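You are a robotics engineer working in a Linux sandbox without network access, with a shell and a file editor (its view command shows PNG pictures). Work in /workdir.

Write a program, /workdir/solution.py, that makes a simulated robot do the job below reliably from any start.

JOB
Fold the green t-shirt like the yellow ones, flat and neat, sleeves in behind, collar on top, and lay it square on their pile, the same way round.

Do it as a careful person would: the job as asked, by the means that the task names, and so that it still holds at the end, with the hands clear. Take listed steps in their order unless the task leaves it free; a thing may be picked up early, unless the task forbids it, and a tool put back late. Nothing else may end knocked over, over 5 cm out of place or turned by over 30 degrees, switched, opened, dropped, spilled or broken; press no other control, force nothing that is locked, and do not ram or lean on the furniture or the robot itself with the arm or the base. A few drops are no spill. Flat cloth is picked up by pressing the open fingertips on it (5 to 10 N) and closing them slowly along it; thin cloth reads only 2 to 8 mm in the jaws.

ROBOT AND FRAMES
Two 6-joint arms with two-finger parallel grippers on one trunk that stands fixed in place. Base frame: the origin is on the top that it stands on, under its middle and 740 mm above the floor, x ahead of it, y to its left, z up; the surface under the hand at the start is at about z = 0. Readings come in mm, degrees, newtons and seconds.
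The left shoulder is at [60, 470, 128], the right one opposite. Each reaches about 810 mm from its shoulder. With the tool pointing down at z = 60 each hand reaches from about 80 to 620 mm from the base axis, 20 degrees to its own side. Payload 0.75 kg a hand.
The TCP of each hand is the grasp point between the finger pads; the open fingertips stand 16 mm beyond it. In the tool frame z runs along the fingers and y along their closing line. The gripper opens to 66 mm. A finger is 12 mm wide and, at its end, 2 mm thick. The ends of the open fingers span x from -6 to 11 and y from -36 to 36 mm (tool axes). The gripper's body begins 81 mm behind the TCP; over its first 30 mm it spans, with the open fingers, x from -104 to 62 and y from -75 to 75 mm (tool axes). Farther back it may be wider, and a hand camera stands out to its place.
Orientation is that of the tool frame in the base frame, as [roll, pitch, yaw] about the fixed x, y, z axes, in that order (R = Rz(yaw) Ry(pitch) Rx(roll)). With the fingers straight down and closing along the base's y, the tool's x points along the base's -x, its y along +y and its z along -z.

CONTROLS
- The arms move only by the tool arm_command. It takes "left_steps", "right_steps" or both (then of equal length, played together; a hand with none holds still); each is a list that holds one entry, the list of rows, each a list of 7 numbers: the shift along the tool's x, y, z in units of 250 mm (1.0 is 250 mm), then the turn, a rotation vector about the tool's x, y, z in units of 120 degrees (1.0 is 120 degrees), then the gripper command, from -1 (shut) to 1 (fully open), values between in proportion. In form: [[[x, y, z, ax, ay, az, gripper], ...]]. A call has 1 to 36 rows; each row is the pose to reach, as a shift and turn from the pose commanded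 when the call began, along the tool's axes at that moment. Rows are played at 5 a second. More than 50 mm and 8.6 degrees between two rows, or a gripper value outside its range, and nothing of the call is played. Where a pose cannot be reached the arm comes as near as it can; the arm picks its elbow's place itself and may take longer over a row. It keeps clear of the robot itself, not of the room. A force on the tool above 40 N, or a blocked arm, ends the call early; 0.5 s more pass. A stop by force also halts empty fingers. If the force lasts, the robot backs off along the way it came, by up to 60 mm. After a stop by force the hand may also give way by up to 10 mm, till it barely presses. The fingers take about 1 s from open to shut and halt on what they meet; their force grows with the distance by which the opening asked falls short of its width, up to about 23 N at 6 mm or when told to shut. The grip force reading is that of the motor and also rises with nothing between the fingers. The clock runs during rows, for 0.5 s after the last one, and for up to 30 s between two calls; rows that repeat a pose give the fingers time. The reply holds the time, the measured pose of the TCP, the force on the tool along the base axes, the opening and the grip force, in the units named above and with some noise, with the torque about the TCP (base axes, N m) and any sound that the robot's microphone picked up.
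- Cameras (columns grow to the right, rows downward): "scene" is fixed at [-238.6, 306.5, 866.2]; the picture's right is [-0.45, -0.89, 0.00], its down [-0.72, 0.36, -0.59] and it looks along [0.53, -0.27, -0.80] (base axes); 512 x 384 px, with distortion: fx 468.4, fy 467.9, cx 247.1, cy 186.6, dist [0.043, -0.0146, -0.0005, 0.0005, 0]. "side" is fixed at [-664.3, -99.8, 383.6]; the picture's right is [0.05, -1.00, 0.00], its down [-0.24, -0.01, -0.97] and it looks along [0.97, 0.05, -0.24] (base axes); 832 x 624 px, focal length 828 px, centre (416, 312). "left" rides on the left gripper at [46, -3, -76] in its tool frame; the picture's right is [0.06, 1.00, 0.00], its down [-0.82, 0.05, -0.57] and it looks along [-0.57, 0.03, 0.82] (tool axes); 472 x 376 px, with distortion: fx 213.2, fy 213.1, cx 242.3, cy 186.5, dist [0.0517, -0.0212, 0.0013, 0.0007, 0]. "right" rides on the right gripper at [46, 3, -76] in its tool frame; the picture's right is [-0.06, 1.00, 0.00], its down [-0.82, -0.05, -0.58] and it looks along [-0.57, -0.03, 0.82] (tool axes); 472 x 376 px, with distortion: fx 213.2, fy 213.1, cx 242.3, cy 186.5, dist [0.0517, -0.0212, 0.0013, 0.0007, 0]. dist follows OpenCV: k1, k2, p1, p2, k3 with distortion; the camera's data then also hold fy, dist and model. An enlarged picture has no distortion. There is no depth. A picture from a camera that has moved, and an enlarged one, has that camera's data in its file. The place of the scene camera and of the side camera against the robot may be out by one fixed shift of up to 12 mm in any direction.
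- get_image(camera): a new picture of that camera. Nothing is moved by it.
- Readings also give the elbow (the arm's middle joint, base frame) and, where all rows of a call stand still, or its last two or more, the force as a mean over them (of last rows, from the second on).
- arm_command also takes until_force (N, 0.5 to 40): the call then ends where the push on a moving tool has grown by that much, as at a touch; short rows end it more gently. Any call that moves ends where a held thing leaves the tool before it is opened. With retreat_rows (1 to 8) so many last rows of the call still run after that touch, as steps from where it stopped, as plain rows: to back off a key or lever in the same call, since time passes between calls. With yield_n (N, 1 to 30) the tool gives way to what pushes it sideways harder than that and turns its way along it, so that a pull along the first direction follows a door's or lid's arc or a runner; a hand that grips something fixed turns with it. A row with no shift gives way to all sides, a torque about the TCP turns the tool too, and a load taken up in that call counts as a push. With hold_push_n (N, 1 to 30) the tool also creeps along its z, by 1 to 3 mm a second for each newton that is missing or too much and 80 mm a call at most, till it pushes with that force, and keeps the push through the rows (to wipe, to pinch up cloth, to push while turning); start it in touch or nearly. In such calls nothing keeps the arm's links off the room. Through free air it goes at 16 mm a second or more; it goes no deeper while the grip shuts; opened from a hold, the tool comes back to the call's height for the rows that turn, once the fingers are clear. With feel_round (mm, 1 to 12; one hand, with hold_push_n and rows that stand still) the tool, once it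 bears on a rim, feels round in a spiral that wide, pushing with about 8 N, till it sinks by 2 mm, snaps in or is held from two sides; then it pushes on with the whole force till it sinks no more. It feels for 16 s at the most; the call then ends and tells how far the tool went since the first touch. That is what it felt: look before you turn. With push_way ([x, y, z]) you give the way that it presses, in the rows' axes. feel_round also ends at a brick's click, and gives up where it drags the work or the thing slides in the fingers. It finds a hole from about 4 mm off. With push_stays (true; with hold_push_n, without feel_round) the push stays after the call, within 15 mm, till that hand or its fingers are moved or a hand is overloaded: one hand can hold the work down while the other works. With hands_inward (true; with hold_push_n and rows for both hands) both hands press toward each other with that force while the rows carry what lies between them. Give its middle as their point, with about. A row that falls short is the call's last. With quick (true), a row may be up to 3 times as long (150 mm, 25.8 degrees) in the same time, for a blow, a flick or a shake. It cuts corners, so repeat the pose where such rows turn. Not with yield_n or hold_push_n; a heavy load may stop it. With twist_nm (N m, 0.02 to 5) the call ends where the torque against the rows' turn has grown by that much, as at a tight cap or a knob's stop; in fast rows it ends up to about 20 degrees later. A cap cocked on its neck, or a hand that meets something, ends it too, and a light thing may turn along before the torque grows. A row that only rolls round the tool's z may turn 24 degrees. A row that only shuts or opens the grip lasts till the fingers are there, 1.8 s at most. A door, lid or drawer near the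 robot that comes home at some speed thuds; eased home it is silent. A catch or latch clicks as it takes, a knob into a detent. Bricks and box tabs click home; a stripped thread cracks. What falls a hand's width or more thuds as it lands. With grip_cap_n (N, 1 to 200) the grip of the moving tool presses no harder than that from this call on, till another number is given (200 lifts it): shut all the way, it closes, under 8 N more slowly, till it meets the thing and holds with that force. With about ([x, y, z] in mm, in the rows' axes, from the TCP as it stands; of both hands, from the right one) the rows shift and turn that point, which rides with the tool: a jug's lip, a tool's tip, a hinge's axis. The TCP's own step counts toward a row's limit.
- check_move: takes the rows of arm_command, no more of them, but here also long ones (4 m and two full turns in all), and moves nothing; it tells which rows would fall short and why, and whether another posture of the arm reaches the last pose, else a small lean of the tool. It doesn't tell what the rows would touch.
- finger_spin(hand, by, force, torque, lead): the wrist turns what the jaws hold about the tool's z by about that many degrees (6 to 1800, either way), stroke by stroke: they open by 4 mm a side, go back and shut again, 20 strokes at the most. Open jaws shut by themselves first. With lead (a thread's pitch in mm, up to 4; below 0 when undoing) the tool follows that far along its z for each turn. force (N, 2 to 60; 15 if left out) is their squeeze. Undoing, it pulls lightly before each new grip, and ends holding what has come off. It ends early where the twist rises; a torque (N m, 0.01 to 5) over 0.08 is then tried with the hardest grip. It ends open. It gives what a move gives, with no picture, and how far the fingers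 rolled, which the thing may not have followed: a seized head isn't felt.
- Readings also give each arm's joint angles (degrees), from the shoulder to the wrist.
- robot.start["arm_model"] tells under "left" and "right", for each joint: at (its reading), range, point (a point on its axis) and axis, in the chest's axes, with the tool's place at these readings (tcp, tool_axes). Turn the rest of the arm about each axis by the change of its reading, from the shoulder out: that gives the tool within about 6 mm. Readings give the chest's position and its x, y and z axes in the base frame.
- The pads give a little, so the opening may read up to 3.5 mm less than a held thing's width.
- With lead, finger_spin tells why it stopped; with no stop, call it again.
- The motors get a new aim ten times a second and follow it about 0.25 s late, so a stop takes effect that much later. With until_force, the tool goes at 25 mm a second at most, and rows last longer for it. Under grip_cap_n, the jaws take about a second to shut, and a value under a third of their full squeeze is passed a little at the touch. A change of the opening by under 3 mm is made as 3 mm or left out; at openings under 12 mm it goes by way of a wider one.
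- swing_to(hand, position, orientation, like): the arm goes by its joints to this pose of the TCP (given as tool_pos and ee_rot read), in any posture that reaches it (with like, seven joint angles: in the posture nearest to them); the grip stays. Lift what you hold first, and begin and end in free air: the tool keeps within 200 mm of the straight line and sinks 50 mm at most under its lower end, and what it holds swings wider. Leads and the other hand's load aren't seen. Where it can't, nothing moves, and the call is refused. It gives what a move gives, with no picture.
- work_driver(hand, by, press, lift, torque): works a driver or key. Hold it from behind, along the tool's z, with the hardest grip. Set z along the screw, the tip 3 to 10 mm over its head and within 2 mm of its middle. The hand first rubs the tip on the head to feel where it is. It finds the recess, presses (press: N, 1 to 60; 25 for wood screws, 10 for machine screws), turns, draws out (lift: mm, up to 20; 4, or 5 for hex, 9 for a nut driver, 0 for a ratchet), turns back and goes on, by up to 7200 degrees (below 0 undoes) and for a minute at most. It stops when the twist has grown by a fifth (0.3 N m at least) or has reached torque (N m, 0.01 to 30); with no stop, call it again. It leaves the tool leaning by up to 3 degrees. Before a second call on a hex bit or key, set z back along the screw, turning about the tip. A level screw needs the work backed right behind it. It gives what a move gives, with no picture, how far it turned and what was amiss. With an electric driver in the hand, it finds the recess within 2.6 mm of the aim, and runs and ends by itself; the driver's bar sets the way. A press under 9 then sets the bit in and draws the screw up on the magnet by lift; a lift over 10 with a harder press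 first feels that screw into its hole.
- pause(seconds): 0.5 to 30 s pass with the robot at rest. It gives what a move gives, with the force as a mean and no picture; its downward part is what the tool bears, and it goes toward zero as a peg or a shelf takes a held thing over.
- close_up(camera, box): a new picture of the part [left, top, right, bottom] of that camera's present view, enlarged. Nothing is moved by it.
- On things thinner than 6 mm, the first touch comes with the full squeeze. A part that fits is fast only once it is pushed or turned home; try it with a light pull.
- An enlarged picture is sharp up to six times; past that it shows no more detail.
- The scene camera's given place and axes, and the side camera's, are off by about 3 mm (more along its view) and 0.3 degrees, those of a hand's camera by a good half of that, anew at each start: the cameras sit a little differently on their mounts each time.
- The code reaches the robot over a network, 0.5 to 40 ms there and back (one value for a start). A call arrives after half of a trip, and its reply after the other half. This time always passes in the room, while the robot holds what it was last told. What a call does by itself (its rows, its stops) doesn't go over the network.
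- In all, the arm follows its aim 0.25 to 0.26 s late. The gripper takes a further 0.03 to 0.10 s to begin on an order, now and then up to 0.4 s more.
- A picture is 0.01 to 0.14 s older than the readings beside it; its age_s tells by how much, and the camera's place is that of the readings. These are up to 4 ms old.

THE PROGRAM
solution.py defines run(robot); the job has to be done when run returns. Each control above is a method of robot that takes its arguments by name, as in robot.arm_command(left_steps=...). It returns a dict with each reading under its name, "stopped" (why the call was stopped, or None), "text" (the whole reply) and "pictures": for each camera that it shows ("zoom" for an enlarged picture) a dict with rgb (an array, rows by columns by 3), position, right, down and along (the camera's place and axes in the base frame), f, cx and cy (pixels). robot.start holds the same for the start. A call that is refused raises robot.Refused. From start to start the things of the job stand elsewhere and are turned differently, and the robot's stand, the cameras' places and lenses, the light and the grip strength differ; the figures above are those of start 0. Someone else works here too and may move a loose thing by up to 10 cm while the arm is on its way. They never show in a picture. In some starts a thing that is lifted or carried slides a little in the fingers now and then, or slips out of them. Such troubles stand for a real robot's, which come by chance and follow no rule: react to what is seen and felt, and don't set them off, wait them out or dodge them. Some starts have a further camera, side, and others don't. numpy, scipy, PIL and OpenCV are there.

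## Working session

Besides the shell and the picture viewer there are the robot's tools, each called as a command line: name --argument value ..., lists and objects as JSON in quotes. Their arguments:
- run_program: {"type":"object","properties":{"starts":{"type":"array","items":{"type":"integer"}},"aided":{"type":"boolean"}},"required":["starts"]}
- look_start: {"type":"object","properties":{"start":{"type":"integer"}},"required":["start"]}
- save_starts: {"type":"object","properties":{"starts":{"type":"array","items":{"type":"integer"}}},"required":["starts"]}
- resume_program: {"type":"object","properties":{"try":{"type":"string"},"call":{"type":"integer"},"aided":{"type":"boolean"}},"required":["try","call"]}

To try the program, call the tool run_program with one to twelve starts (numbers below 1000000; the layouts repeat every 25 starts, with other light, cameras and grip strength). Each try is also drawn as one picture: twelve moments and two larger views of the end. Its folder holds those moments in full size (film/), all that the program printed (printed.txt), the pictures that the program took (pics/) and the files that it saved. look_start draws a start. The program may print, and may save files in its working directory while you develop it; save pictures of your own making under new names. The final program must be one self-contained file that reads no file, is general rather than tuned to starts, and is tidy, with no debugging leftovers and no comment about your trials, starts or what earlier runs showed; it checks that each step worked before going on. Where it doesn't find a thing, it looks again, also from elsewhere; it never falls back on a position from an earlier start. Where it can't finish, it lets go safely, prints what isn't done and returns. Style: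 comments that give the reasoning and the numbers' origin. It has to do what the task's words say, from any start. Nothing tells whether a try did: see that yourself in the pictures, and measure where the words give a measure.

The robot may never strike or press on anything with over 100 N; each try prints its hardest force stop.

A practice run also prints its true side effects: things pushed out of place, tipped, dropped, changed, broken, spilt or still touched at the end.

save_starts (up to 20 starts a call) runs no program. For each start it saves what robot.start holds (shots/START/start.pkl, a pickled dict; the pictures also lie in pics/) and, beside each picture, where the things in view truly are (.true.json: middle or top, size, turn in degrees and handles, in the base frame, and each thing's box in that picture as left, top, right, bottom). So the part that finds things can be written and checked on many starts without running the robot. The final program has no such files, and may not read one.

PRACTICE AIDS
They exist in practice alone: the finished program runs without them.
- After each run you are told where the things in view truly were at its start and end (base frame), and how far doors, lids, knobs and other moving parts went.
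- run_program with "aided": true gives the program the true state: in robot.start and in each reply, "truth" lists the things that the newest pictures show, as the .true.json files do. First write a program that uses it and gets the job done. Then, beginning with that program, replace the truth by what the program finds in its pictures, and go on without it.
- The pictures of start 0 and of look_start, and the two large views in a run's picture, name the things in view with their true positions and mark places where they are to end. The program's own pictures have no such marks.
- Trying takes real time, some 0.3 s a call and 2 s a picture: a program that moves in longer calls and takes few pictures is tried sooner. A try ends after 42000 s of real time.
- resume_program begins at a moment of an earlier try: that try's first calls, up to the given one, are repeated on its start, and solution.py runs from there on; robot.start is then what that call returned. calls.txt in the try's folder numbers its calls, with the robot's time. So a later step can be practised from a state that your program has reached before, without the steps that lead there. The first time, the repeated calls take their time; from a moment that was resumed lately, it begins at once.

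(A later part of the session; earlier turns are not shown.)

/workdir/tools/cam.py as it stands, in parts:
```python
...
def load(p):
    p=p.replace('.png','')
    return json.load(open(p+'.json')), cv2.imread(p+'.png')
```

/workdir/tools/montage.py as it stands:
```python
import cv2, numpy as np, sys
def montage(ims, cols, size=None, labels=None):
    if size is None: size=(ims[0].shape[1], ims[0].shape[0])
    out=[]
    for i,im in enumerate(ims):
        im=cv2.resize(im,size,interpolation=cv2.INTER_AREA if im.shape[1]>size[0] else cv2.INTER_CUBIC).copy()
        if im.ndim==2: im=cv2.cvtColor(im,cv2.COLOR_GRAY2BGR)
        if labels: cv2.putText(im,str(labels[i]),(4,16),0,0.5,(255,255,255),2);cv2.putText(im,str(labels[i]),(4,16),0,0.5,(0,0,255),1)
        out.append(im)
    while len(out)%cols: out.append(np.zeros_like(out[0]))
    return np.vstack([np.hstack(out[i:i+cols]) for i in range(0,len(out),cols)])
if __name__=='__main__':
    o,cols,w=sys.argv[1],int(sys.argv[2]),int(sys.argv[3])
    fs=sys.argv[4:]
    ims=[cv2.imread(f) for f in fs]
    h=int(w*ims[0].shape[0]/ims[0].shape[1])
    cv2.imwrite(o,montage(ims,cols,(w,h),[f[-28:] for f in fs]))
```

```bash
cd /workdir; cat tools/sim.py; cat /tmp/kin.sh; cat tools/stages.py; ls runs | tail -15; ls tools; df -h . | tail -1
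```

```text
"""Cheap stand-in world (one-layer cloth, no self-contact, ideal arms) for logic tests: sim.py START [seed]"""
import sys, os, pickle, time, importlib.util, shutil, numpy as np, cv2
sys.path.insert(0,'/workdir/tools')
from truth import truth
from scipy.spatial import Delaunay
from scipy import sparse
from scipy.spatial.transform import Rotation as Rot
S=int(sys.argv[1]); SEED=int(sys.argv[2]) if len(sys.argv)>2 else 0
d=f'/tmp/sim/{SEED}_start{S}'; shutil.rmtree(d,ignore_errors=True); os.makedirs(d); os.chdir(d)
sp=importlib.util.spec_from_file_location('sol','/workdir/solution.py');M=importlib.util.module_from_spec(sp);sp.loader.exec_module(M)
M.calibrate=lambda views,wall:({v.camera:np.zeros(12 if v.camera in M.HANDS else 6) for v in views},999)
rng=np.random.default_rng(SEED+S*100); T=truth(S); TP=T.get('pile') or dict(centre=[58,-198],yaw=-68)
PC,PH=np.array(TP['centre'][:2],float),TP['yaw']+90; BK=np.array(T['basket']['centre'][:2]); FARX=BK[0]+180; MU=float(os.environ.get('MU',.5))
class Cloth:
    def __init__(s):
        H=np.array([M.HEM,M.ARMPIT,M.CUFF,M.SLEEVE,M.SEAM,M.COLLAR_TIP,M.NAPE]); out=np.vstack([H,(H*[1,-1])[::-1]]); rim=M.along(np.vstack([out,out[:1]]),19); c=np.float32(out)
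        g=np.array([(i*16.5,(j+.5*(i%2))*19) for i in range(32) for j in range(-16,17)]); g=g[[cv2.pointPolygonTest(c,tuple(map(float,p)),True)>9 for p in g]]
        P=s.P=np.vstack([rim,g]); t=Delaunay(P).simplices; ar=lambda t:((P[t[:,1]]-P[t[:,0]])*(P[t[:,2]]-P[t[:,0]])[:,::-1]*[1,-1]).sum(1)/2
        t=t[[cv2.pointPolygonTest(c,tuple(map(float,p)),True)>1 for p in P[t].mean(1)]]; s.tri=t; A=abs(ar(t)); n=len(P); E={}
        for k,(a,b,c_) in enumerate(t):
            for i,j,o in((a,b,c_),(b,c_,a),(c_,a,b)): E.setdefault((min(i,j),max(i,j)),[]).append((o,k))
        e=np.array(list(E)); s.D=sparse.csr_matrix((np.tile([1.,-1],len(e)),(np.repeat(np.arange(len(e)),2),e.ravel())),(len(e),n)); s.DT=s.D.T.tocsr(); s.L=np.linalg.norm(s.D@P,axis=1)
        K=sparse.lil_matrix((n,n))
        for (i,j),os_ in E.items():
            if len(os_)==2:
                idx=[i,j,os_[0][0],os_[1][0]]; w=np.linalg.svd(np.c_[P[idx],np.ones(4)].T)[2][-1]; w=w/abs(w[2])*s.L[0]/(2*A[os_[0][1]]/np.linalg.norm(P[i]-P[j]))/s.L[0]
                K[np.ix_(idx,idx)]+=np.outer(w,w)*((P[i]-P[j])**2).sum()/(A[os_[0][1]]+A[os_[1][1]])*2
        s.K=K.tocsr()*9810*14**3*(A.sum()/n)**-1    # per unit node mass; bending length 20 mm
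        s.k=2.2e6; s.x=np.c_[P,np.full(n,2.)]; s.v=0*s.x; s.pins={}; s.calm=0
        s.corner=[int(np.linalg.norm(P-p,axis=1).argmin()) for p in(M.HEM,M.HEM*[1,-1],M.SLEEVE*[1,-1],M.SLEEVE,M.NAPE)]
    def ground(s):
        q=M.placed(s.x[:,:2]-PC,0,-PH); inside=np.minimum(110-abs(q[:,0]),90-abs(q[:,1])); return 2+np.clip(inside*2+20,0,38)
    def run(s,T,a,b):
        if not s.pins and s.calm>2: return
        dt=4e-4; n=int(T/dt); x,v=s.x,s.v; x0=x.copy()
        P=[(i,a[h][0]+loc@a[h][1].T,b[h][0]+loc@b[h][1].T) for h,(i,loc) in s.pins.items()]
        for k in range(n):
            if k%10==0: g=s.ground()
            dd=s.D@x; l=np.sqrt(np.einsum('ij,ij->i',dd,dd))+1e-6; w=s.k*(s.L/l-1); w[w>0]*=.3
            f=s.DT@(dd*w[:,None]-(s.D@v)*100)-s.K@x; f[:,2]-=9810; v+=dt*f; v*=1-dt*3
            push=np.clip((g-x[:,2])/dt,None,150)-v[:,2]; c=push>0
            if c.any():
                vt=v[c,:2]; sp=np.sqrt((vt*vt).sum(1))+1e-9; v[c,:2]=vt*np.maximum(1-MU*push[c]/sp,0)[:,None]; v[c,2]+=push[c]
            for i,p,q in P: v[i]=(p+(q-p)*(k+1)/n-x[i])/dt*.2
            x+=dt*v
        s.calm=s.calm+1 if abs(x-x0).max()<.5 and not s.pins else 0
class Refused(Exception): pass
class Robot:
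    Refused=Refused
    def __init__(s):
        s.st=pickle.load(open(f'/workdir/shots/{S}/start.pkl','rb')); s.t=0; s.w={h:66. for h in M.HANDS}; s.c=c=Cloth(); s.frames=[]
        s.pose={h:(np.array(s.st[h+'_tool_pos']),Rot.from_euler('xyz',s.st[h+'_ee_rot'],degrees=True).as_matrix()) for h in M.HANDS}
        s.mount={h:(s.pose[h][1].T@(s.st['pictures'][h]['position']-s.pose[h][0]),s.pose[h][1].T@np.array([s.st['pictures'][h][k] for k in('right','down','along')]).T) for h in M.HANDS}
        if os.environ.get('KIN') or os.environ.get('FLAT'): c.x[:,:2]+=1000; s.start=s.reading(); s.start['pictures']={k:s.picture(k) for k in('scene','left','right')}; return
        c.x[:,:2]=M.placed((c.P-[220,0])*[1,rng.choice([-1,1])],[1000,1000],rng.uniform(0,360)); i=int(np.linalg.norm(c.P-[rng.uniform(150,260),rng.uniform(-70,70)],axis=1).argmin()); c.pins['x']=([i],np.zeros((1,3))); p=c.x[i].copy(); I=np.eye(3)
        for dz,tt in((420,1.5),(0,1),(-380,1.5)): q=p+[0,0,dz]; c.run(tt,{'x':(p,I)},{'x':(q,I)}); p=q
        c.pins={}; c.x[:,:2]+=T['green']['centre'][:2]-c.x[:,:2].mean(0); c.run(.3,0,0)
        s.start=s.reading(); s.start['pictures']={k:s.picture(k) for k in('scene','left','right')}
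    def reading(s):
        r=dict(time=s.t,stopped=None,text=''); x=s.c.x
        for h in M.HANDS:
            p,R=s.pose[h]; q=M.inverse(h,p,R); q[[0,3,5]]*=-M.SIDE[h]
            r.update({h+'_tool_pos':p.copy(),h+'_ee_rot':Rot.from_matrix(R).as_euler('xyz',degrees=True),h+'_gripper_width':3. if h in s.c.pins else round(s.w[h]),h+'_grip_force':0,h+'_ft_force':[0,0,0],h+'_joint angles':[q[0],q[1],0,*q[2:]]})
        r['truth']=[dict(name='green',centre=x.mean(0),own_corners=x[s.c.corner[:4]].copy(),neck=x[s.c.corner[4]].copy(),top_z=round(x[:,2].max()))]
        return r
    def arm_command(s,**k):
        hs=[h for h in M.HANDS if h+'_steps' in k]; n=len(k[hs[0]+'_steps'][0]); assert 1<=n<=36; p0=dict(s.pose); s.cmd=getattr(s,'cmd',dict(s.pose)); p0=dict(s.cmd)
        for i in range(n):
            a=dict(s.pose); T=.2
            for h in hs:
                r=np.array(k[h+'_steps'][0][i]); p=p0[h][0]+p0[h][1]@r[:3]*250; R=p0[h][1]@Rot.from_rotvec(r[3:6]*120,degrees=True).as_matrix()
                assert np.linalg.norm(p-s.cmd[h][0])<=50 and np.degrees(Rot.from_matrix(R@s.cmd[h][1].T).magnitude())<=8.6 and abs(r[6])<=1
                s.cmd[h]=(p,R); tip=p+16*R[:,2]; s.pose[h]=(p+[0,0,max(0,3-tip[2])],R); w=(r[6]+1)*33
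                if w!=s.w[h] and np.linalg.norm(p-a[h][0])<9: T=.6
                if w==0 and s.w[h]>0:
                    dist=np.linalg.norm((s.c.x-tip)*[1,1,.4],axis=1); idx=np.argsort(dist)[:4]; idx=idx[dist[idx]<15]
                    if len(idx): s.c.pins[h]=(idx,(s.c.x[idx]-s.pose[h][0])@R*[.7,.5,0]+[0,0,14])
                if w>0: s.c.pins.pop(h,None)
                s.w[h]=w
            s.c.run(T,a,s.pose); s.t+=T
        s.c.run(.5,s.pose,s.pose); s.t+=.5
        if s.c.calm<3: s.frames.append(s.top())
        return s.reading()
    def picture(s,cam):
        pic=dict(s.st['pictures'][cam])
        if cam in M.HANDS:
            p,R=s.pose[cam]; A=R@s.mount[cam][1]; pic.update(position=p+R@s.mount[cam][0],right=A[:,0],down=A[:,1],along=A[:,2])
        v=M.View(cam,pic,s.reading()); H,W=pic['rgb'].shape[:2]
        if not hasattr(s,'rays'): s.rays={}
        if cam not in s.rays: s.rays[cam]=v.rays(np.mgrid[:H,:W][::-1].reshape(2,-1).T)
        ray=s.rays[cam]@v.axes.T; hit=lambda z:np.where(ray[:,2:]<-1e-3,v.pos[:2]+ray[:,:2]*((z-v.pos[2])/np.minimum(ray[:,2:],-1e-3)),9999)
        im=np.tile(np.uint8([140,80,60]),(H*W,1)); t=hit(0); im[(t[:,0]<FARX)&(t[:,0]>FARX-770)&(abs(t[:,1])<620)]=(215,160,90)
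        for z in(20,45,70): im[(abs(hit(z)-BK)<[120,155]).all(1)]=(200,185,165)
        for z in(10,25,38): q=M.placed(hit(z)-PC,0,-PH); on=(abs(q)<[110,90]).all(1); im[on]=(215,182,80)
        im[on&(abs(np.hypot(q[:,0]-100,q[:,1])-52)<6)]=(180,143,60); im=im.reshape(H,W,3)
        uv=v.pixels(s.c.x)[s.c.tri]
        for tr in uv[(uv>-999).all((1,2))]: cv2.fillConvexPoly(im,np.int32(tr*16),(60,125,75),shift=4)
        im[cv2.erode(1-v.clear,np.ones((9,9),np.uint8))>0]=25; pic['rgb']=im; return pic
    def get_image(s,camera): r=s.reading(); r['pictures']={camera:s.picture(camera)}; return r
    def close_up(s,camera,box): r=s.reading(); r['pictures']={'zoom':s.picture(camera)}; return r
    def top(s):
        im=np.full((400,400,3),60,np.uint8); px=lambda p:np.int32((np.array([480,730])-np.asarray(p)[...,1::-1])/2.3)
        cv2.line(im,tuple(px([FARX,500])),tuple(px([FARX,-500])),(0,0,200)); cv2.circle(im,tuple(px([0,0])),20,(0,0,0),-1)
        cv2.fillPoly(im,[px(M.placed([[110,90],[-110,90],[-110,-90],[110,-90]],PC,PH))],(60,180,200)); cv2.rectangle(im,tuple(px(BK-[120,155])),tuple(px(BK+[120,155])),(200,200,200),-1)
        X=s.c.x[s.c.tri]; nz=np.cross(X[:,1]-X[:,0],X[:,2]-X[:,0]); nz=nz[:,2]/(np.linalg.norm(nz,axis=1)+1e-9); cnt=np.zeros((400,400),np.uint8)
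        for k in np.argsort(X[...,2].mean(1)): z=X[k,:,2].mean(); cv2.fillConvexPoly(im,px(X[k]),(int(60+z*.35),int(110+60*abs(nz[k])),20) if nz[k]>0 else (int(60+z*.35),int(110+60*abs(nz[k])),140))
        for i,k in enumerate(s.c.corner): cv2.putText(im,'HHSSn'[i],tuple(px(s.c.x[k])+[-4,4]),0,.4,(255,255,255))
        for h in M.HANDS:
            q=M.inverse(h,*s.pose[h])
            for c_,r in zip(*M.body(h,q)): cv2.circle(im,tuple(px(c_)),int(r/2.3),(0,0,0),1)
        cv2.putText(im,f'{s.t:.0f} '+'/'.join(getattr(M,'STACK',[])[-2:]),(3,392),0,.42,(255,255,255)); return im
r=Robot(); t=time.time(); M.LOOP=24
class Done(Exception): pass
def planned(f,fn):
    place=f.room.place; got=[]
    def spy(*a): got.append(place(*a)); raise Done
    M.save_state=lambda *a:0; f.room.place=spy
    try: fn()
    except Done: pass
    del f.room.place; return got[0]
def put(lie,P): r.c.x[:,:2]=lie.world(P); r.c.x[:,2]=2; r.c.v*=0; r.c.pins={}
if os.environ.get('KIN'):
    # kinematics only: the cloth jumps to the ideal state after each step
    r.c.run=lambda *a:0; M.ATTEMPTS=1
    def reflect(P,a,b):
        n=M.unit(M.heading(b-a)+90); d=(P-a)@n; return P-2*np.minimum(d,0)[:,None]*n
    def after(name,fn):
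        old=getattr(M.Folder,name)
        def new(f,*a): out=old(f,*a); pins=r.c.pins; fn(f,out); r.c.pins=pins; return out
        setattr(M.Folder,name,new)
    q=M.placed(r.c.P-M.SLEEVE,0,-M.heading(M.HEM*[1,-1]-M.SLEEVE)); c3=np.array(T['green']['own_corners'][3][:2]); cc=np.array(T['green']['centre'][:2])
    put(M.Lie(c3,M.heading(cc-c3)),np.c_[np.minimum(q[:,0],215-.25*abs(q[:,1])),q[:,1]*.3])
    after('trail',lambda f,lie:put(lie,np.c_[(510-q[:,0])*.4,q[:,1]*.2]))
    LAST={}; place=M.Room.place
    def spy(*a): LAST['lie']=place(*a); return LAST['lie']
    M.Room.place=spy
    def diag(f,_):
        LAST['d']=LAST.get('d',0)+1
        if LAST['d']>=2: return put(LAST['lie'],np.c_[-abs(r.c.P[:,0]-305),r.c.P[:,1]]@np.eye(2))
        P=reflect(r.c.P,M.SLEEVE*[1,-1],M.HEM); P=M.placed(P-M.HEM,0,90-M.heading(M.SLEEVE*[1,-1]-M.HEM))+(0,-255); put(LAST['lie'],P*[-1,1-2*(SEED%2)])
    after('lay_doubled',diag)
    after('lay_flat',lambda f,lie:put(lie,r.c.P))
    after('swap_hands',lambda f,h:0)
    old_strip=M.Folder.find_strip; B=np.where(abs(r.c.P[:,1])>94,np.sign(r.c.P[:,1])*(188-abs(r.c.P[:,1])),r.c.P[:,1]); A=r.c.P[:,0]
    def find_strip(f,*a):
        T=M.TUCK; k=M.STACK[-1]
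        put(LAST['lie'],np.c_[A if k=='fold_sides' else abs(A-T)+T-15 if k=='tuck_hem' else abs(A-203)+2*T-15-203,B]); return old_strip(f,*a)
    M.Folder.find_strip=find_strip
    N=[int(os.environ.get('BACK',0))]
    def collar(f,*a):
        N[0]-=1; return None if N[0]>=0 else 0.
    M.Folder.find_collar=collar
    old_rel=M.Skills.release
    def rel(f,*h):
        old_rel(f,*h)
        if M.STACK and M.STACK[-1]=='swap_hands':
            qq=M.placed(r.c.P-M.SLEEVE,0,-M.heading(M.HEM*[1,-1]-M.SLEEVE)); put(LAST['lie'],np.c_[10-qq[:,0]*.45,qq[:,1]*.3])
    M.Skills.release=rel
try: M.run(r)
finally:
    from montage import montage
    F=[f for i,f in enumerate(r.frames)]
    F=F or [r.top()]
    cv2.imwrite('film.png',montage(F,10,(200,200)) if len(F)>30 else montage(F,6,(330,330))); pickle.dump(F,open('frames.pkl','wb'))
    q=M.placed(r.c.x[:,:2]-PC,0,-PH); print(S,SEED,'robot s',round(r.t),'real',round(time.time()-t),'extent on pile',q.min(0).round(),q.max(0).round(),'neck',q[r.c.corner[4]].round(),'hems',q[r.c.corner[:2]].round().tolist())
#!/bin/bash
s=$1; K=$2 KIN=1 python3 /workdir/tools/sim.py $s $3 > /tmp/kin_$s.txt 2>&1
f=/tmp/sim/$3_start$s/log.txt
echo "$s K$2 $(grep -c Traceback /tmp/kin_$s.txt) $(grep -E '< find_strip' $f | sed 's/.*Strip//' | tr '\n' ' ') $(grep -E 'SETBACK|WOULD' $f | sed 's/^ *//' | cut -c1-70 | tr '\n' '|') $(grep -c '> inspect' $f)"
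"""stages.py RUN [starts]: per start the flat state, the strip, the tucked strip, the packet and the end, each in its own frame"""
import sys; sys.path.insert(0,'/workdir/tools')
from top import *
import glob
def framed(f,lie,ar,br,z,res=1.0,marks=True):
    d=pickle.load(open(f,'rb')); views=undump(View,d['views']); xs,ys=np.arange(ar[1],ar[0],-res),np.arange(br[1],br[0],-res)
    g=plane(xs,ys,z); g[...,:2]=lie.world(g[...,:2]); tot=0; W=1e-30
    for v in views:
        rgb,seen=v.sample(g); b=rgb.max(-1); robot=(b<30)|((b<110)&(saturation(rgb)<.3))|(rgb[...,2]>rgb[...,1]); seen&=~(robot&(greenness(rgb)<.5))
        ray=g-np.float32(v.pos); f2=(ray*ray).sum(-1); w=seen*np.float64(v.focal[0]**2*ray[...,2]**4/f2**3)**3; tot=tot+w[...,None]*rgb; W=W+w
    im=np.uint8(np.clip(tot/W[...,None]*1.35,0,255))[...,::-1].copy(); px=lambda p:tuple(np.int32([(br[1]-p[1])/res,(ar[1]-p[0])/res]).tolist())
    t=d['truth']
    if t and marks:
        for i,c in enumerate(t['own_corners']+[t['neck']]): q=lie.own(np.array(c[:2])); cv2.circle(im,px(q),3,(0,0,255),-1); cv2.putText(im,'0123n'[i],px(q+(0,-6)),0,.6,(255,255,255),2)
    cv2.putText(im,f.split('start')[-1][:8],(5,22),0,.7,(255,255,255),2); return im,px,d
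if __name__=='__main__':
  rows=[]
  for d in sorted(glob.glob(f'/workdir/runs/{sys.argv[1]}_start*')):
    if len(sys.argv)>2 and d.split('start')[-1] not in sys.argv[2:]: continue
    fs=sorted(glob.glob(d+'/d*find_strip.pkl'))
    if not fs: continue
    fe=[f for f in sorted(glob.glob(d+'/d*find_ends.pkl')) if f<fs[-1]][-1]; o=pickle.load(open(fe,'rb'))['out']; fs=[f for f in fs if f>fe][:3]
    row=[framed(fe,Lie(*o[1][1:3]),(-40,460),(-270,270),4,1.1)[0]]
    for f in fs:
        o=pickle.load(open(f,'rb'))['out']; b,px,_=framed(f,Lie(*o[1:3]),(-40,460),(-190,190),10,1.1)
        cv2.rectangle(b,px((o[4]['length'],94)),px((0,-94)),(255,0,0),1); row.append(b)
    fi=sorted(glob.glob(d+'/d*inspect.pkl'))
    if fi:
        p=[pickle.load(open(f,'rb'))['pile'] for f in sorted(glob.glob(d+'/d*.pkl'))]; p=[x for x in p if x][-1]
        c,px,_=framed(fi[-1],Lie(np.array(p['centre'][:2]),p['yaw']+90),(-250,250),(-240,240),50,1.1); cv2.rectangle(c,px((114,94)),px((-114,-94)),(255,0,0),1); row.append(c)
    r=np.hstack([r[:454] for r in row]); rows.append(np.pad(r,((0,0),(0,max(0,1970-r.shape[1])),(0,0)))[:,:1970])
  for i in range(0,len(rows),4): cv2.imwrite(f'/workdir/view/stages{i//4}.jpg',np.vstack(rows[i:i+4]))
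  print(len(rows))
014_start418
014_start420
014_start421
015_start505
015_start506
015_start507
015_start508
015_start509
015_start510
015_start511
015_start512
015_start513
015_start514
015_start518
015_start521
after.py
ba.py
baskets.py
build.py
cam.py
colours.py
crop.py
dry.py
kin_all.sh
lib.py
montage.py
necks.py
nips.py
pick.py
places.py
rec.py
sfm.py
sheet.py
shots.py
sim.py
stages.py
story.sh
strips.py
templ.py
top.py
truth.py
/dev/vda        252G   25G   57G  31% /
```

```bash
cd /workdir; python3 tools/stages.py 015 508 512 514 518; ls runs/015_start508 | tr '\n' ' '; cat tools/crop.py
```

```text
4
calls.txt d001_get_bearings.pkl d002_find_ends.pkl d004_pinch.pkl d008_pinch.pkl d014_pinch.pkl d018_find_ends.pkl d020_pinch.pkl d024_find_ends.pkl d028_pinch.pkl d033_find_strip.pkl d037_pinch.pkl d041_find_strip.pkl d043_pinch.pkl d047_find_strip.pkl d049_pinch.pkl d054_inspect.pkl film film.png log.txt pics printed.txt s003_nip.jpg s005_trail.jpg s006_trail.jpg s007_nip.jpg s009_take_far_corners.jpg s010_release.jpg s011_trail.jpg s012_trail.jpg s013_nip.jpg s015_carry.jpg s016_lay_doubled.jpg s017_release.jpg s019_nip.jpg s021_carry.jpg s022_lay_by_hem.jpg s023_release.jpg s027_nip.jpg s029_carry.jpg s030_fold_sides.jpg s031_fold_sides.jpg s032_release.jpg s036_nip.jpg s038_tuck_hem.jpg s039_tuck_hem.jpg s040_release.jpg s042_nip.jpg s044_fold_in_half.jpg s045_fold_in_half.jpg s046_release.jpg s048_nip.jpg s050_stack.jpg s051_carry.jpg s052_stack.jpg s053_release.jpg s055_end.jpg solution.py state042_take_far_corners.pkl state083_lay_doubled.pkl state099_lay_by_hem.pkl state125_fold_sides.pkl state156_fold_in_half.pkl state208_stack.pkl state234_inspect.pkl z025.pkl z026.pkl z034.pkl z035.pkl """crop.py cols RUN/START:n,... : chosen snapshots (scene | side),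 cropped round the green cloth"""
import sys,glob,cv2,numpy as np
sys.path.insert(0,'/workdir/tools')
from montage import montage
cols=int(sys.argv[1]); ims=[]
for a in sys.argv[2:]:
    r,rest=a.split('/'); s,ns=rest.split(':')
    for n in ns.split(','):
        f=glob.glob(f'/workdir/runs/{r}_start{s}*/s{int(n):03d}_*.jpg')[0]; im=cv2.imread(f)
        for x in (im[:,:832],im[:,832:]):
            if x.shape[1]==0: continue
            q=x.astype(int); g=np.argwhere(cv2.erode(np.uint8((q[...,1]>q[...,2]+6)&(q[...,1]>q[...,0]+4)),np.ones((5,5),np.uint8)))
            c=(np.percentile(g,1,axis=0)+np.percentile(g,99,axis=0))/2 if len(g) else np.array([312,416]); h=150
            y0,x0=int(np.clip(c[0]-h-15,0,624-2*h)),int(np.clip(c[1]-h,0,832-2*h)); x=cv2.convertScaleAbs(cv2.resize(x[y0:y0+2*h,x0:x0+2*h],(480,480),interpolation=cv2.INTER_CUBIC),alpha=1.35)
            cv2.putText(x,s+'/'+f.split('/')[-1][1:-4],(8,24),0,.7,(255,255,255),2); ims.append(x)
w=1920//cols; cv2.imwrite('/workdir/view/sheet.jpg',montage(ims,cols,(w,w)))
```

View /workdir/view/stages0.jpg

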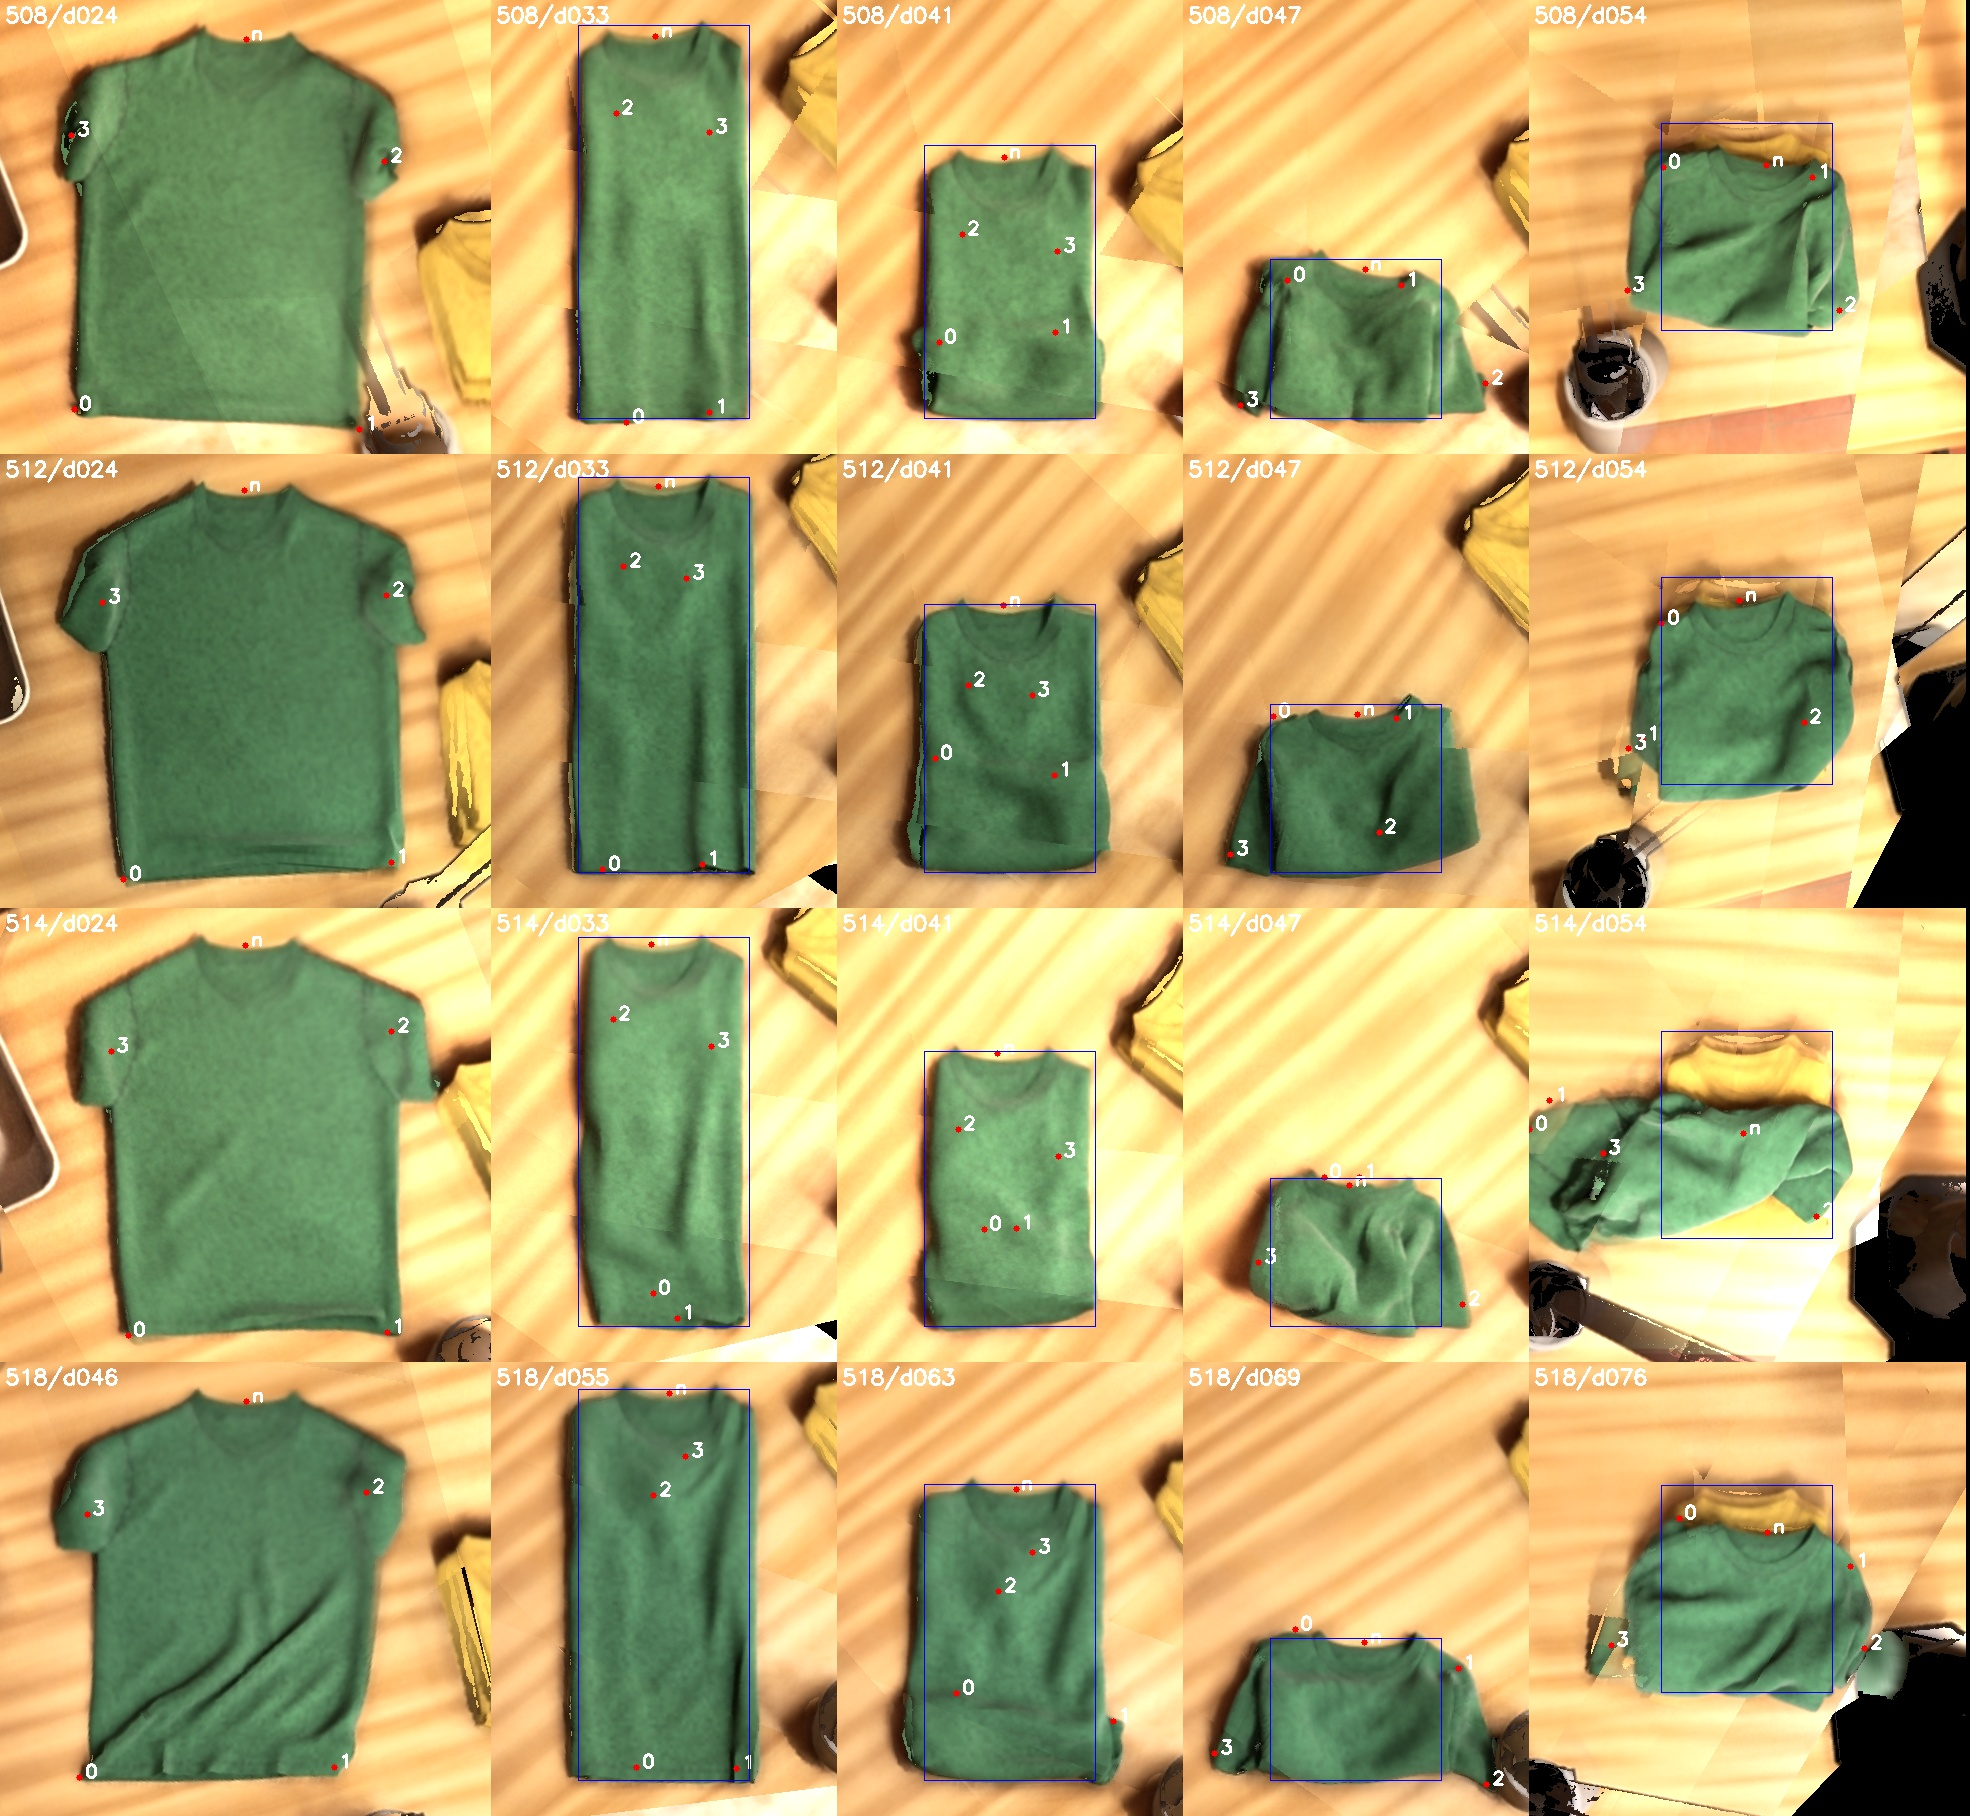

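```bash
cd /workdir; grep -n -B14 -A3 -m2 "SETBACK" runs/015_start513/log.txt | cut -c1-260; echo; grep -n -B12 "SETBACK" runs/015_start510/log.txt | cut -c1-220 | tail -30; ls runs/015_start513 | tr '\n' ' '
```

```text
64-    < lay Lie([420. 148.],30.0,m0.0)
65-  > find_ends (None) t=89 real=1787
66-    #69 t=92.0 rows 12 real 9 l [378. 306. 345.] w 66.0 g 0.1 Fz -8 r [ 386. -299.  338.] w 66.0 g 0.1 Fz -5 
67-    #73 t=93.6 rows 5 real 4 l [384. 250. 353.] w 66.0 g 0.1 Fz 7 r [ 388. -247.  356.] w 66.0 g 0.0 Fz 7 
68-  < find_ends (None,Lie([620. 140.],179.5,m4.0))
69-  > lay_by_sleeves (Lie([620. 140.],179.5,m4.0)) t=94 real=1806
70-    > pinch ({left:fn,right:fn}) t=94 real=1806
71-      #76 t=97.5 rows 9 real 11 l [283. 388. 144.] w 66.0 g 0.1 Fz 1 r [307. -83. 152.] w 66.0 g 0.2 Fz -1 
72-      > nip ({left:P([291. 358.   0.],y-58,l[ 5. -9.]),right:P([303. -83.   0.],y77,l[0. 0.])},5.0,16) t=98 real=1821
73-        #79 t=99.8 rows 4 real 12 l [292. 365.  35.] w 31.2 g 0.0 Fz 3 r [306. -75.  41.] w 31.6 g 0.1 Fz 4 
74-        #80 t=101.4 rows 3 real 44 l [286. 363.  16.] w 31.6 g 0.1 Fz 13 r [304. -77.  18.] w 28.8 g 0.7 Fz 11 
75-        #81 t=102.5 rows 6 real 32 l [284. 362.  16.] w 17.2 g 3.3 Fz 10 r [304. -76.  18.] w 10.8 g 1.3 Fz 4 stopped in row 2 (left hand): the force on the tool passed its limit at 49 N (the readings are from after the stop); the commanded pose is now the 
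76-        SNAP 13 nip corners [[262, 36, 9], [490, -37, 2], [299, -94, 0], [279, 378, 12]] neck [200, 144, 3] open 0.58 top 27.0
77-        POSES {left:P([288. 355.   2.],y-58,l[ 5. -9.]),right:P([304. -81.   2.],y77,l[0. 0.])} TIPS [288. 355.   2.] [304. -81.   2.]
78:        SETBACK stopped in row 2 (left hand): the force on the tool passed its limit at 49 N (the readings are from after the stop); the commanded pose is now the measured one
79-> let_go () t=102 real=1912
80-  > release (left,right) t=102 real=1912
81-    #84 t=104.4 rows 5 real 51 l [281. 369.  48.] w 30.0 g 0.0 Fz -5 r [303. -80.  42.] w 30.4 g 0.0 Fz -5 
--
84-  #87 t=107.0 rows 10 real 8 l [380. 306. 345.] w 66.0 g 0.0 Fz -8 r [ 384. -300.  341.] w 65.6 g 0.0 Fz -5 
85-> spread () t=107 real=1973
86-  > find_ends (None) t=107 real=1973
87-    #91 t=108.6 rows 5 real 4 l [385. 250. 350.] w 66.0 g 0.0 Fz 7 r [ 389. -248.  355.] w 65.6 g 0.1 Fz 2 
88-  < find_ends (None,Lie([618. 145.],180.0,m3.9))
89-  > lay_by_sleeves (Lie([618. 145.],180.0,m3.9)) t=109 real=1986
90-    > pinch ({left:fn,right:fn}) t=109 real=1986
91-      #94 t=112.4 rows 9 real 11 l [288. 370. 142.] w 66.0 g 0.0 Fz 1 r [300. -86. 151.] w 65.6 g 0.1 Fz 0 
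92-      > nip ({left:P([286. 356.   0.],y-77,l[  2. -10.]),right:P([298. -86.   0.],y71,l[0. 0.])},5.0,16) t=112 real=2000
93-        #97 t=114.8 rows 5 real 11 l [287. 363.  35.] w 30.4 g 0.1 Fz 3 r [300. -78.  41.] w 31.2 g 0.0 Fz 3 
94-        #98 t=116.4 rows 3 real 47 l [283. 363.  16.] w 31.2 g 2.4 Fz 29 r [300. -80.  18.] w 29.6 g 0.1 Fz 11 
95-        #99 t=117.3 rows 6 real 29 l [281. 364.  16.] w 29.6 g 0.1 Fz 2 r [300. -79.  18.] w 24.0 g 0.1 Fz 3 stopped in row 2 (left hand): the force on the tool passed its limit at 52 N (the readings are from after the stop); the commanded pose is now the m
96-        SNAP 17 nip corners [[262, 37, 10], [490, -37, 2], [292, -96, 1], [278, 380, 12]] neck [200, 144, 2] open 0.59 top 27.0
97-        POSES {left:P([285. 356.   2.],y-77,l[  2. -10.]),right:P([300. -84.   2.],y71,l[0. 0.])} TIPS [285. 356.   2.] [300. -84.   2.]
98:        SETBACK stopped in row 2 (left hand): the force on the tool passed its limit at 52 N (the readings are from after the stop); the commanded pose is now the measured one
99-> let_go () t=117 real=2091
100-  > release (left,right) t=117 real=2091
101-    #102 t=119.1 rows 5 real 46 l [277. 370.  48.] w 30.4 g 0.1 Fz -5 r [299. -83.  44.] w 29.6 g 0.0 Fz -4 

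229-      > nip ({right:P([292. -51.  33.],y39,l[23. 19.])},10.0,18.0) t=263 real=5585
230-        #216 t=264.8 rows 5 real 49 r [290. -64.  63.] w 34.8 g 0.1 Fz 4 
231-        #217 t=266.0 rows 3 real 23 r [291. -62.  43.] w 34.8 g 0.0 Fz 4 
232-        #218 t=272.5 rows 6 real 194 r [286. -68.  50.] w 0.0 g 0.0 Fz -5 
233-        SNAP 46 nip corners [[324, 176, 8], [165, 107, 1], [348, 58, 17], [250, 25, 1]] neck [376, -15, 11] open 0.38 top 40.0
234-        POSES {left:P([389.  41.  35.],y39,l[0. 0.]),right:P([290. -49.  59.],y39,l[23. 19.])} TIPS [388.  43.  25.] [290. -57.  40.]
235-      > release (right) t=272 real=5857
236-        #221 t=274.8 rows 5 real 66 r [274. -68.  90.] w 30.0 g 0.1 Fz -4 
237-        SNAP 47 release corners [[324, 176, 8], [165, 107, 1], [348, 58, 17], [250, 25, 1]] neck [376, -15, 11] open 0.38 top 40.0
238-        POSES {left:P([389.  41.  35.],y39,l[0. 0.]),right:P([279. -51.  99.],y39,l[23. 19.])} TIPS [388.  43.  25.] [279. -58.  80.]
239-      #224 t=277.5 rows 10 real 74 r [ 374. -298.  345.] w 66.0 g 0.0 Fz -8 
240-      #227 t=279.1 rows 5 real 42 r [ 382. -244.  361.] w 66.0 g 0.1 Fz 6 
241:      SETBACK the cloth could not be pinched
calls.txt d001_get_bearings.pkl d002_find_ends.pkl d004_pinch.pkl d008_pinch.pkl d012_find_ends.pkl d014_pinch.pkl d016_find_ends.pkl d018_pinch.pkl d020_find_ends.pkl d022_pinch.pkl film film.png log.txt pics printed.txt s003_nip.jpg s005_trail.jpg s006_trail.jpg s007_nip.jpg s009_carry.jpg s010_lay_doubled.jpg s011_release.jpg s013_nip.jpg s015_release.jpg s017_nip.jpg s019_release.jpg s021_nip.jpg s023_release.jpg s024_end.jpg solution.py state042_take_far_corners.pkl state059_lay_doubled.pkl 
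```

```bash
cd /workdir; python3 - <<'E'
import cv2,numpy as np,glob,pickle
a=[cv2.imread(f) for f in ('runs/015_start513/s013_nip.jpg','runs/015_start510/s046_nip.jpg')]
w=max(x.shape[1] for x in a); cv2.imwrite('view/t.jpg',np.vstack([np.pad(x,((0,0),(0,w-x.shape[1]),(0,0))) for x in a]))
d=pickle.load(open('runs/015_start513/state059_lay_doubled.pkl','rb')); tb=d['room']['to_basket']
X,Y=np.arange(-160,800,2.5),np.arange(-560,660,2.5); p=np.argwhere(tb<0); print('basket seen',X[p[:,0]].min(),X[p[:,0]].max(),Y[p[:,1]].min(),Y[p[:,1]].max(), d['room']['far'])
import json
for f in glob.glob('shots/13/pics/*scene.true.json'): print([ (t['name'],t.get('centre'),t.get('size'),t.get('yaw')) for t in json.load(open(f))] if isinstance(json.load(open(f)),list) else open(f).read()[:1500])
E
```

```text
basket seen 370.0 630.0 212.5 520.0 677.5
{"time_s": 0.0, "things": [{"name": "green t-shirt", "centre": [221.0, 47.0, 22.0], "corners": [[223.0, -65.0, 15.0], [316.0, 38.0, 17.0], [205.0, 157.0, 11.0], [99.0, 8.0, 5.0]], "top_z": 65.0, "own_corners": [[238.0, -6.0, 3.0], [216.0, 52.0, 2.0], [287.0, 71.0, 1.0], [102.0, 19.0, 2.0]], "lies_open": 0.22, "neck": [193.0, 97.0, 2.0], "box": [227, 266, 373, 386]}, {"name": "folded yellow t-shirt", "centre": [196.0, -228.0, 31.0], "size": [189.0, 229.0, 21.0], "yaw": -75.0, "tilt": 0, "foot_top_z": [21.0, 42.0]}, {"name": "folded yellow t-shirt", "centre": [195.0, -219.0, 10.0], "size": [189.0, 229.0, 21.0], "yaw": -77.0, "tilt": 0, "foot_top_z": [-2.0, 22.0]}, {"name": "shallow washing basket", "centre": [500.0, 370.0, 35.0], "size": [310.0, 240.0, 70.0], "yaw": -90.0, "tilt": 0, "foot_top_z": [0.0, 70.0], "box": [290, 85, 461, 222]}]}
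```

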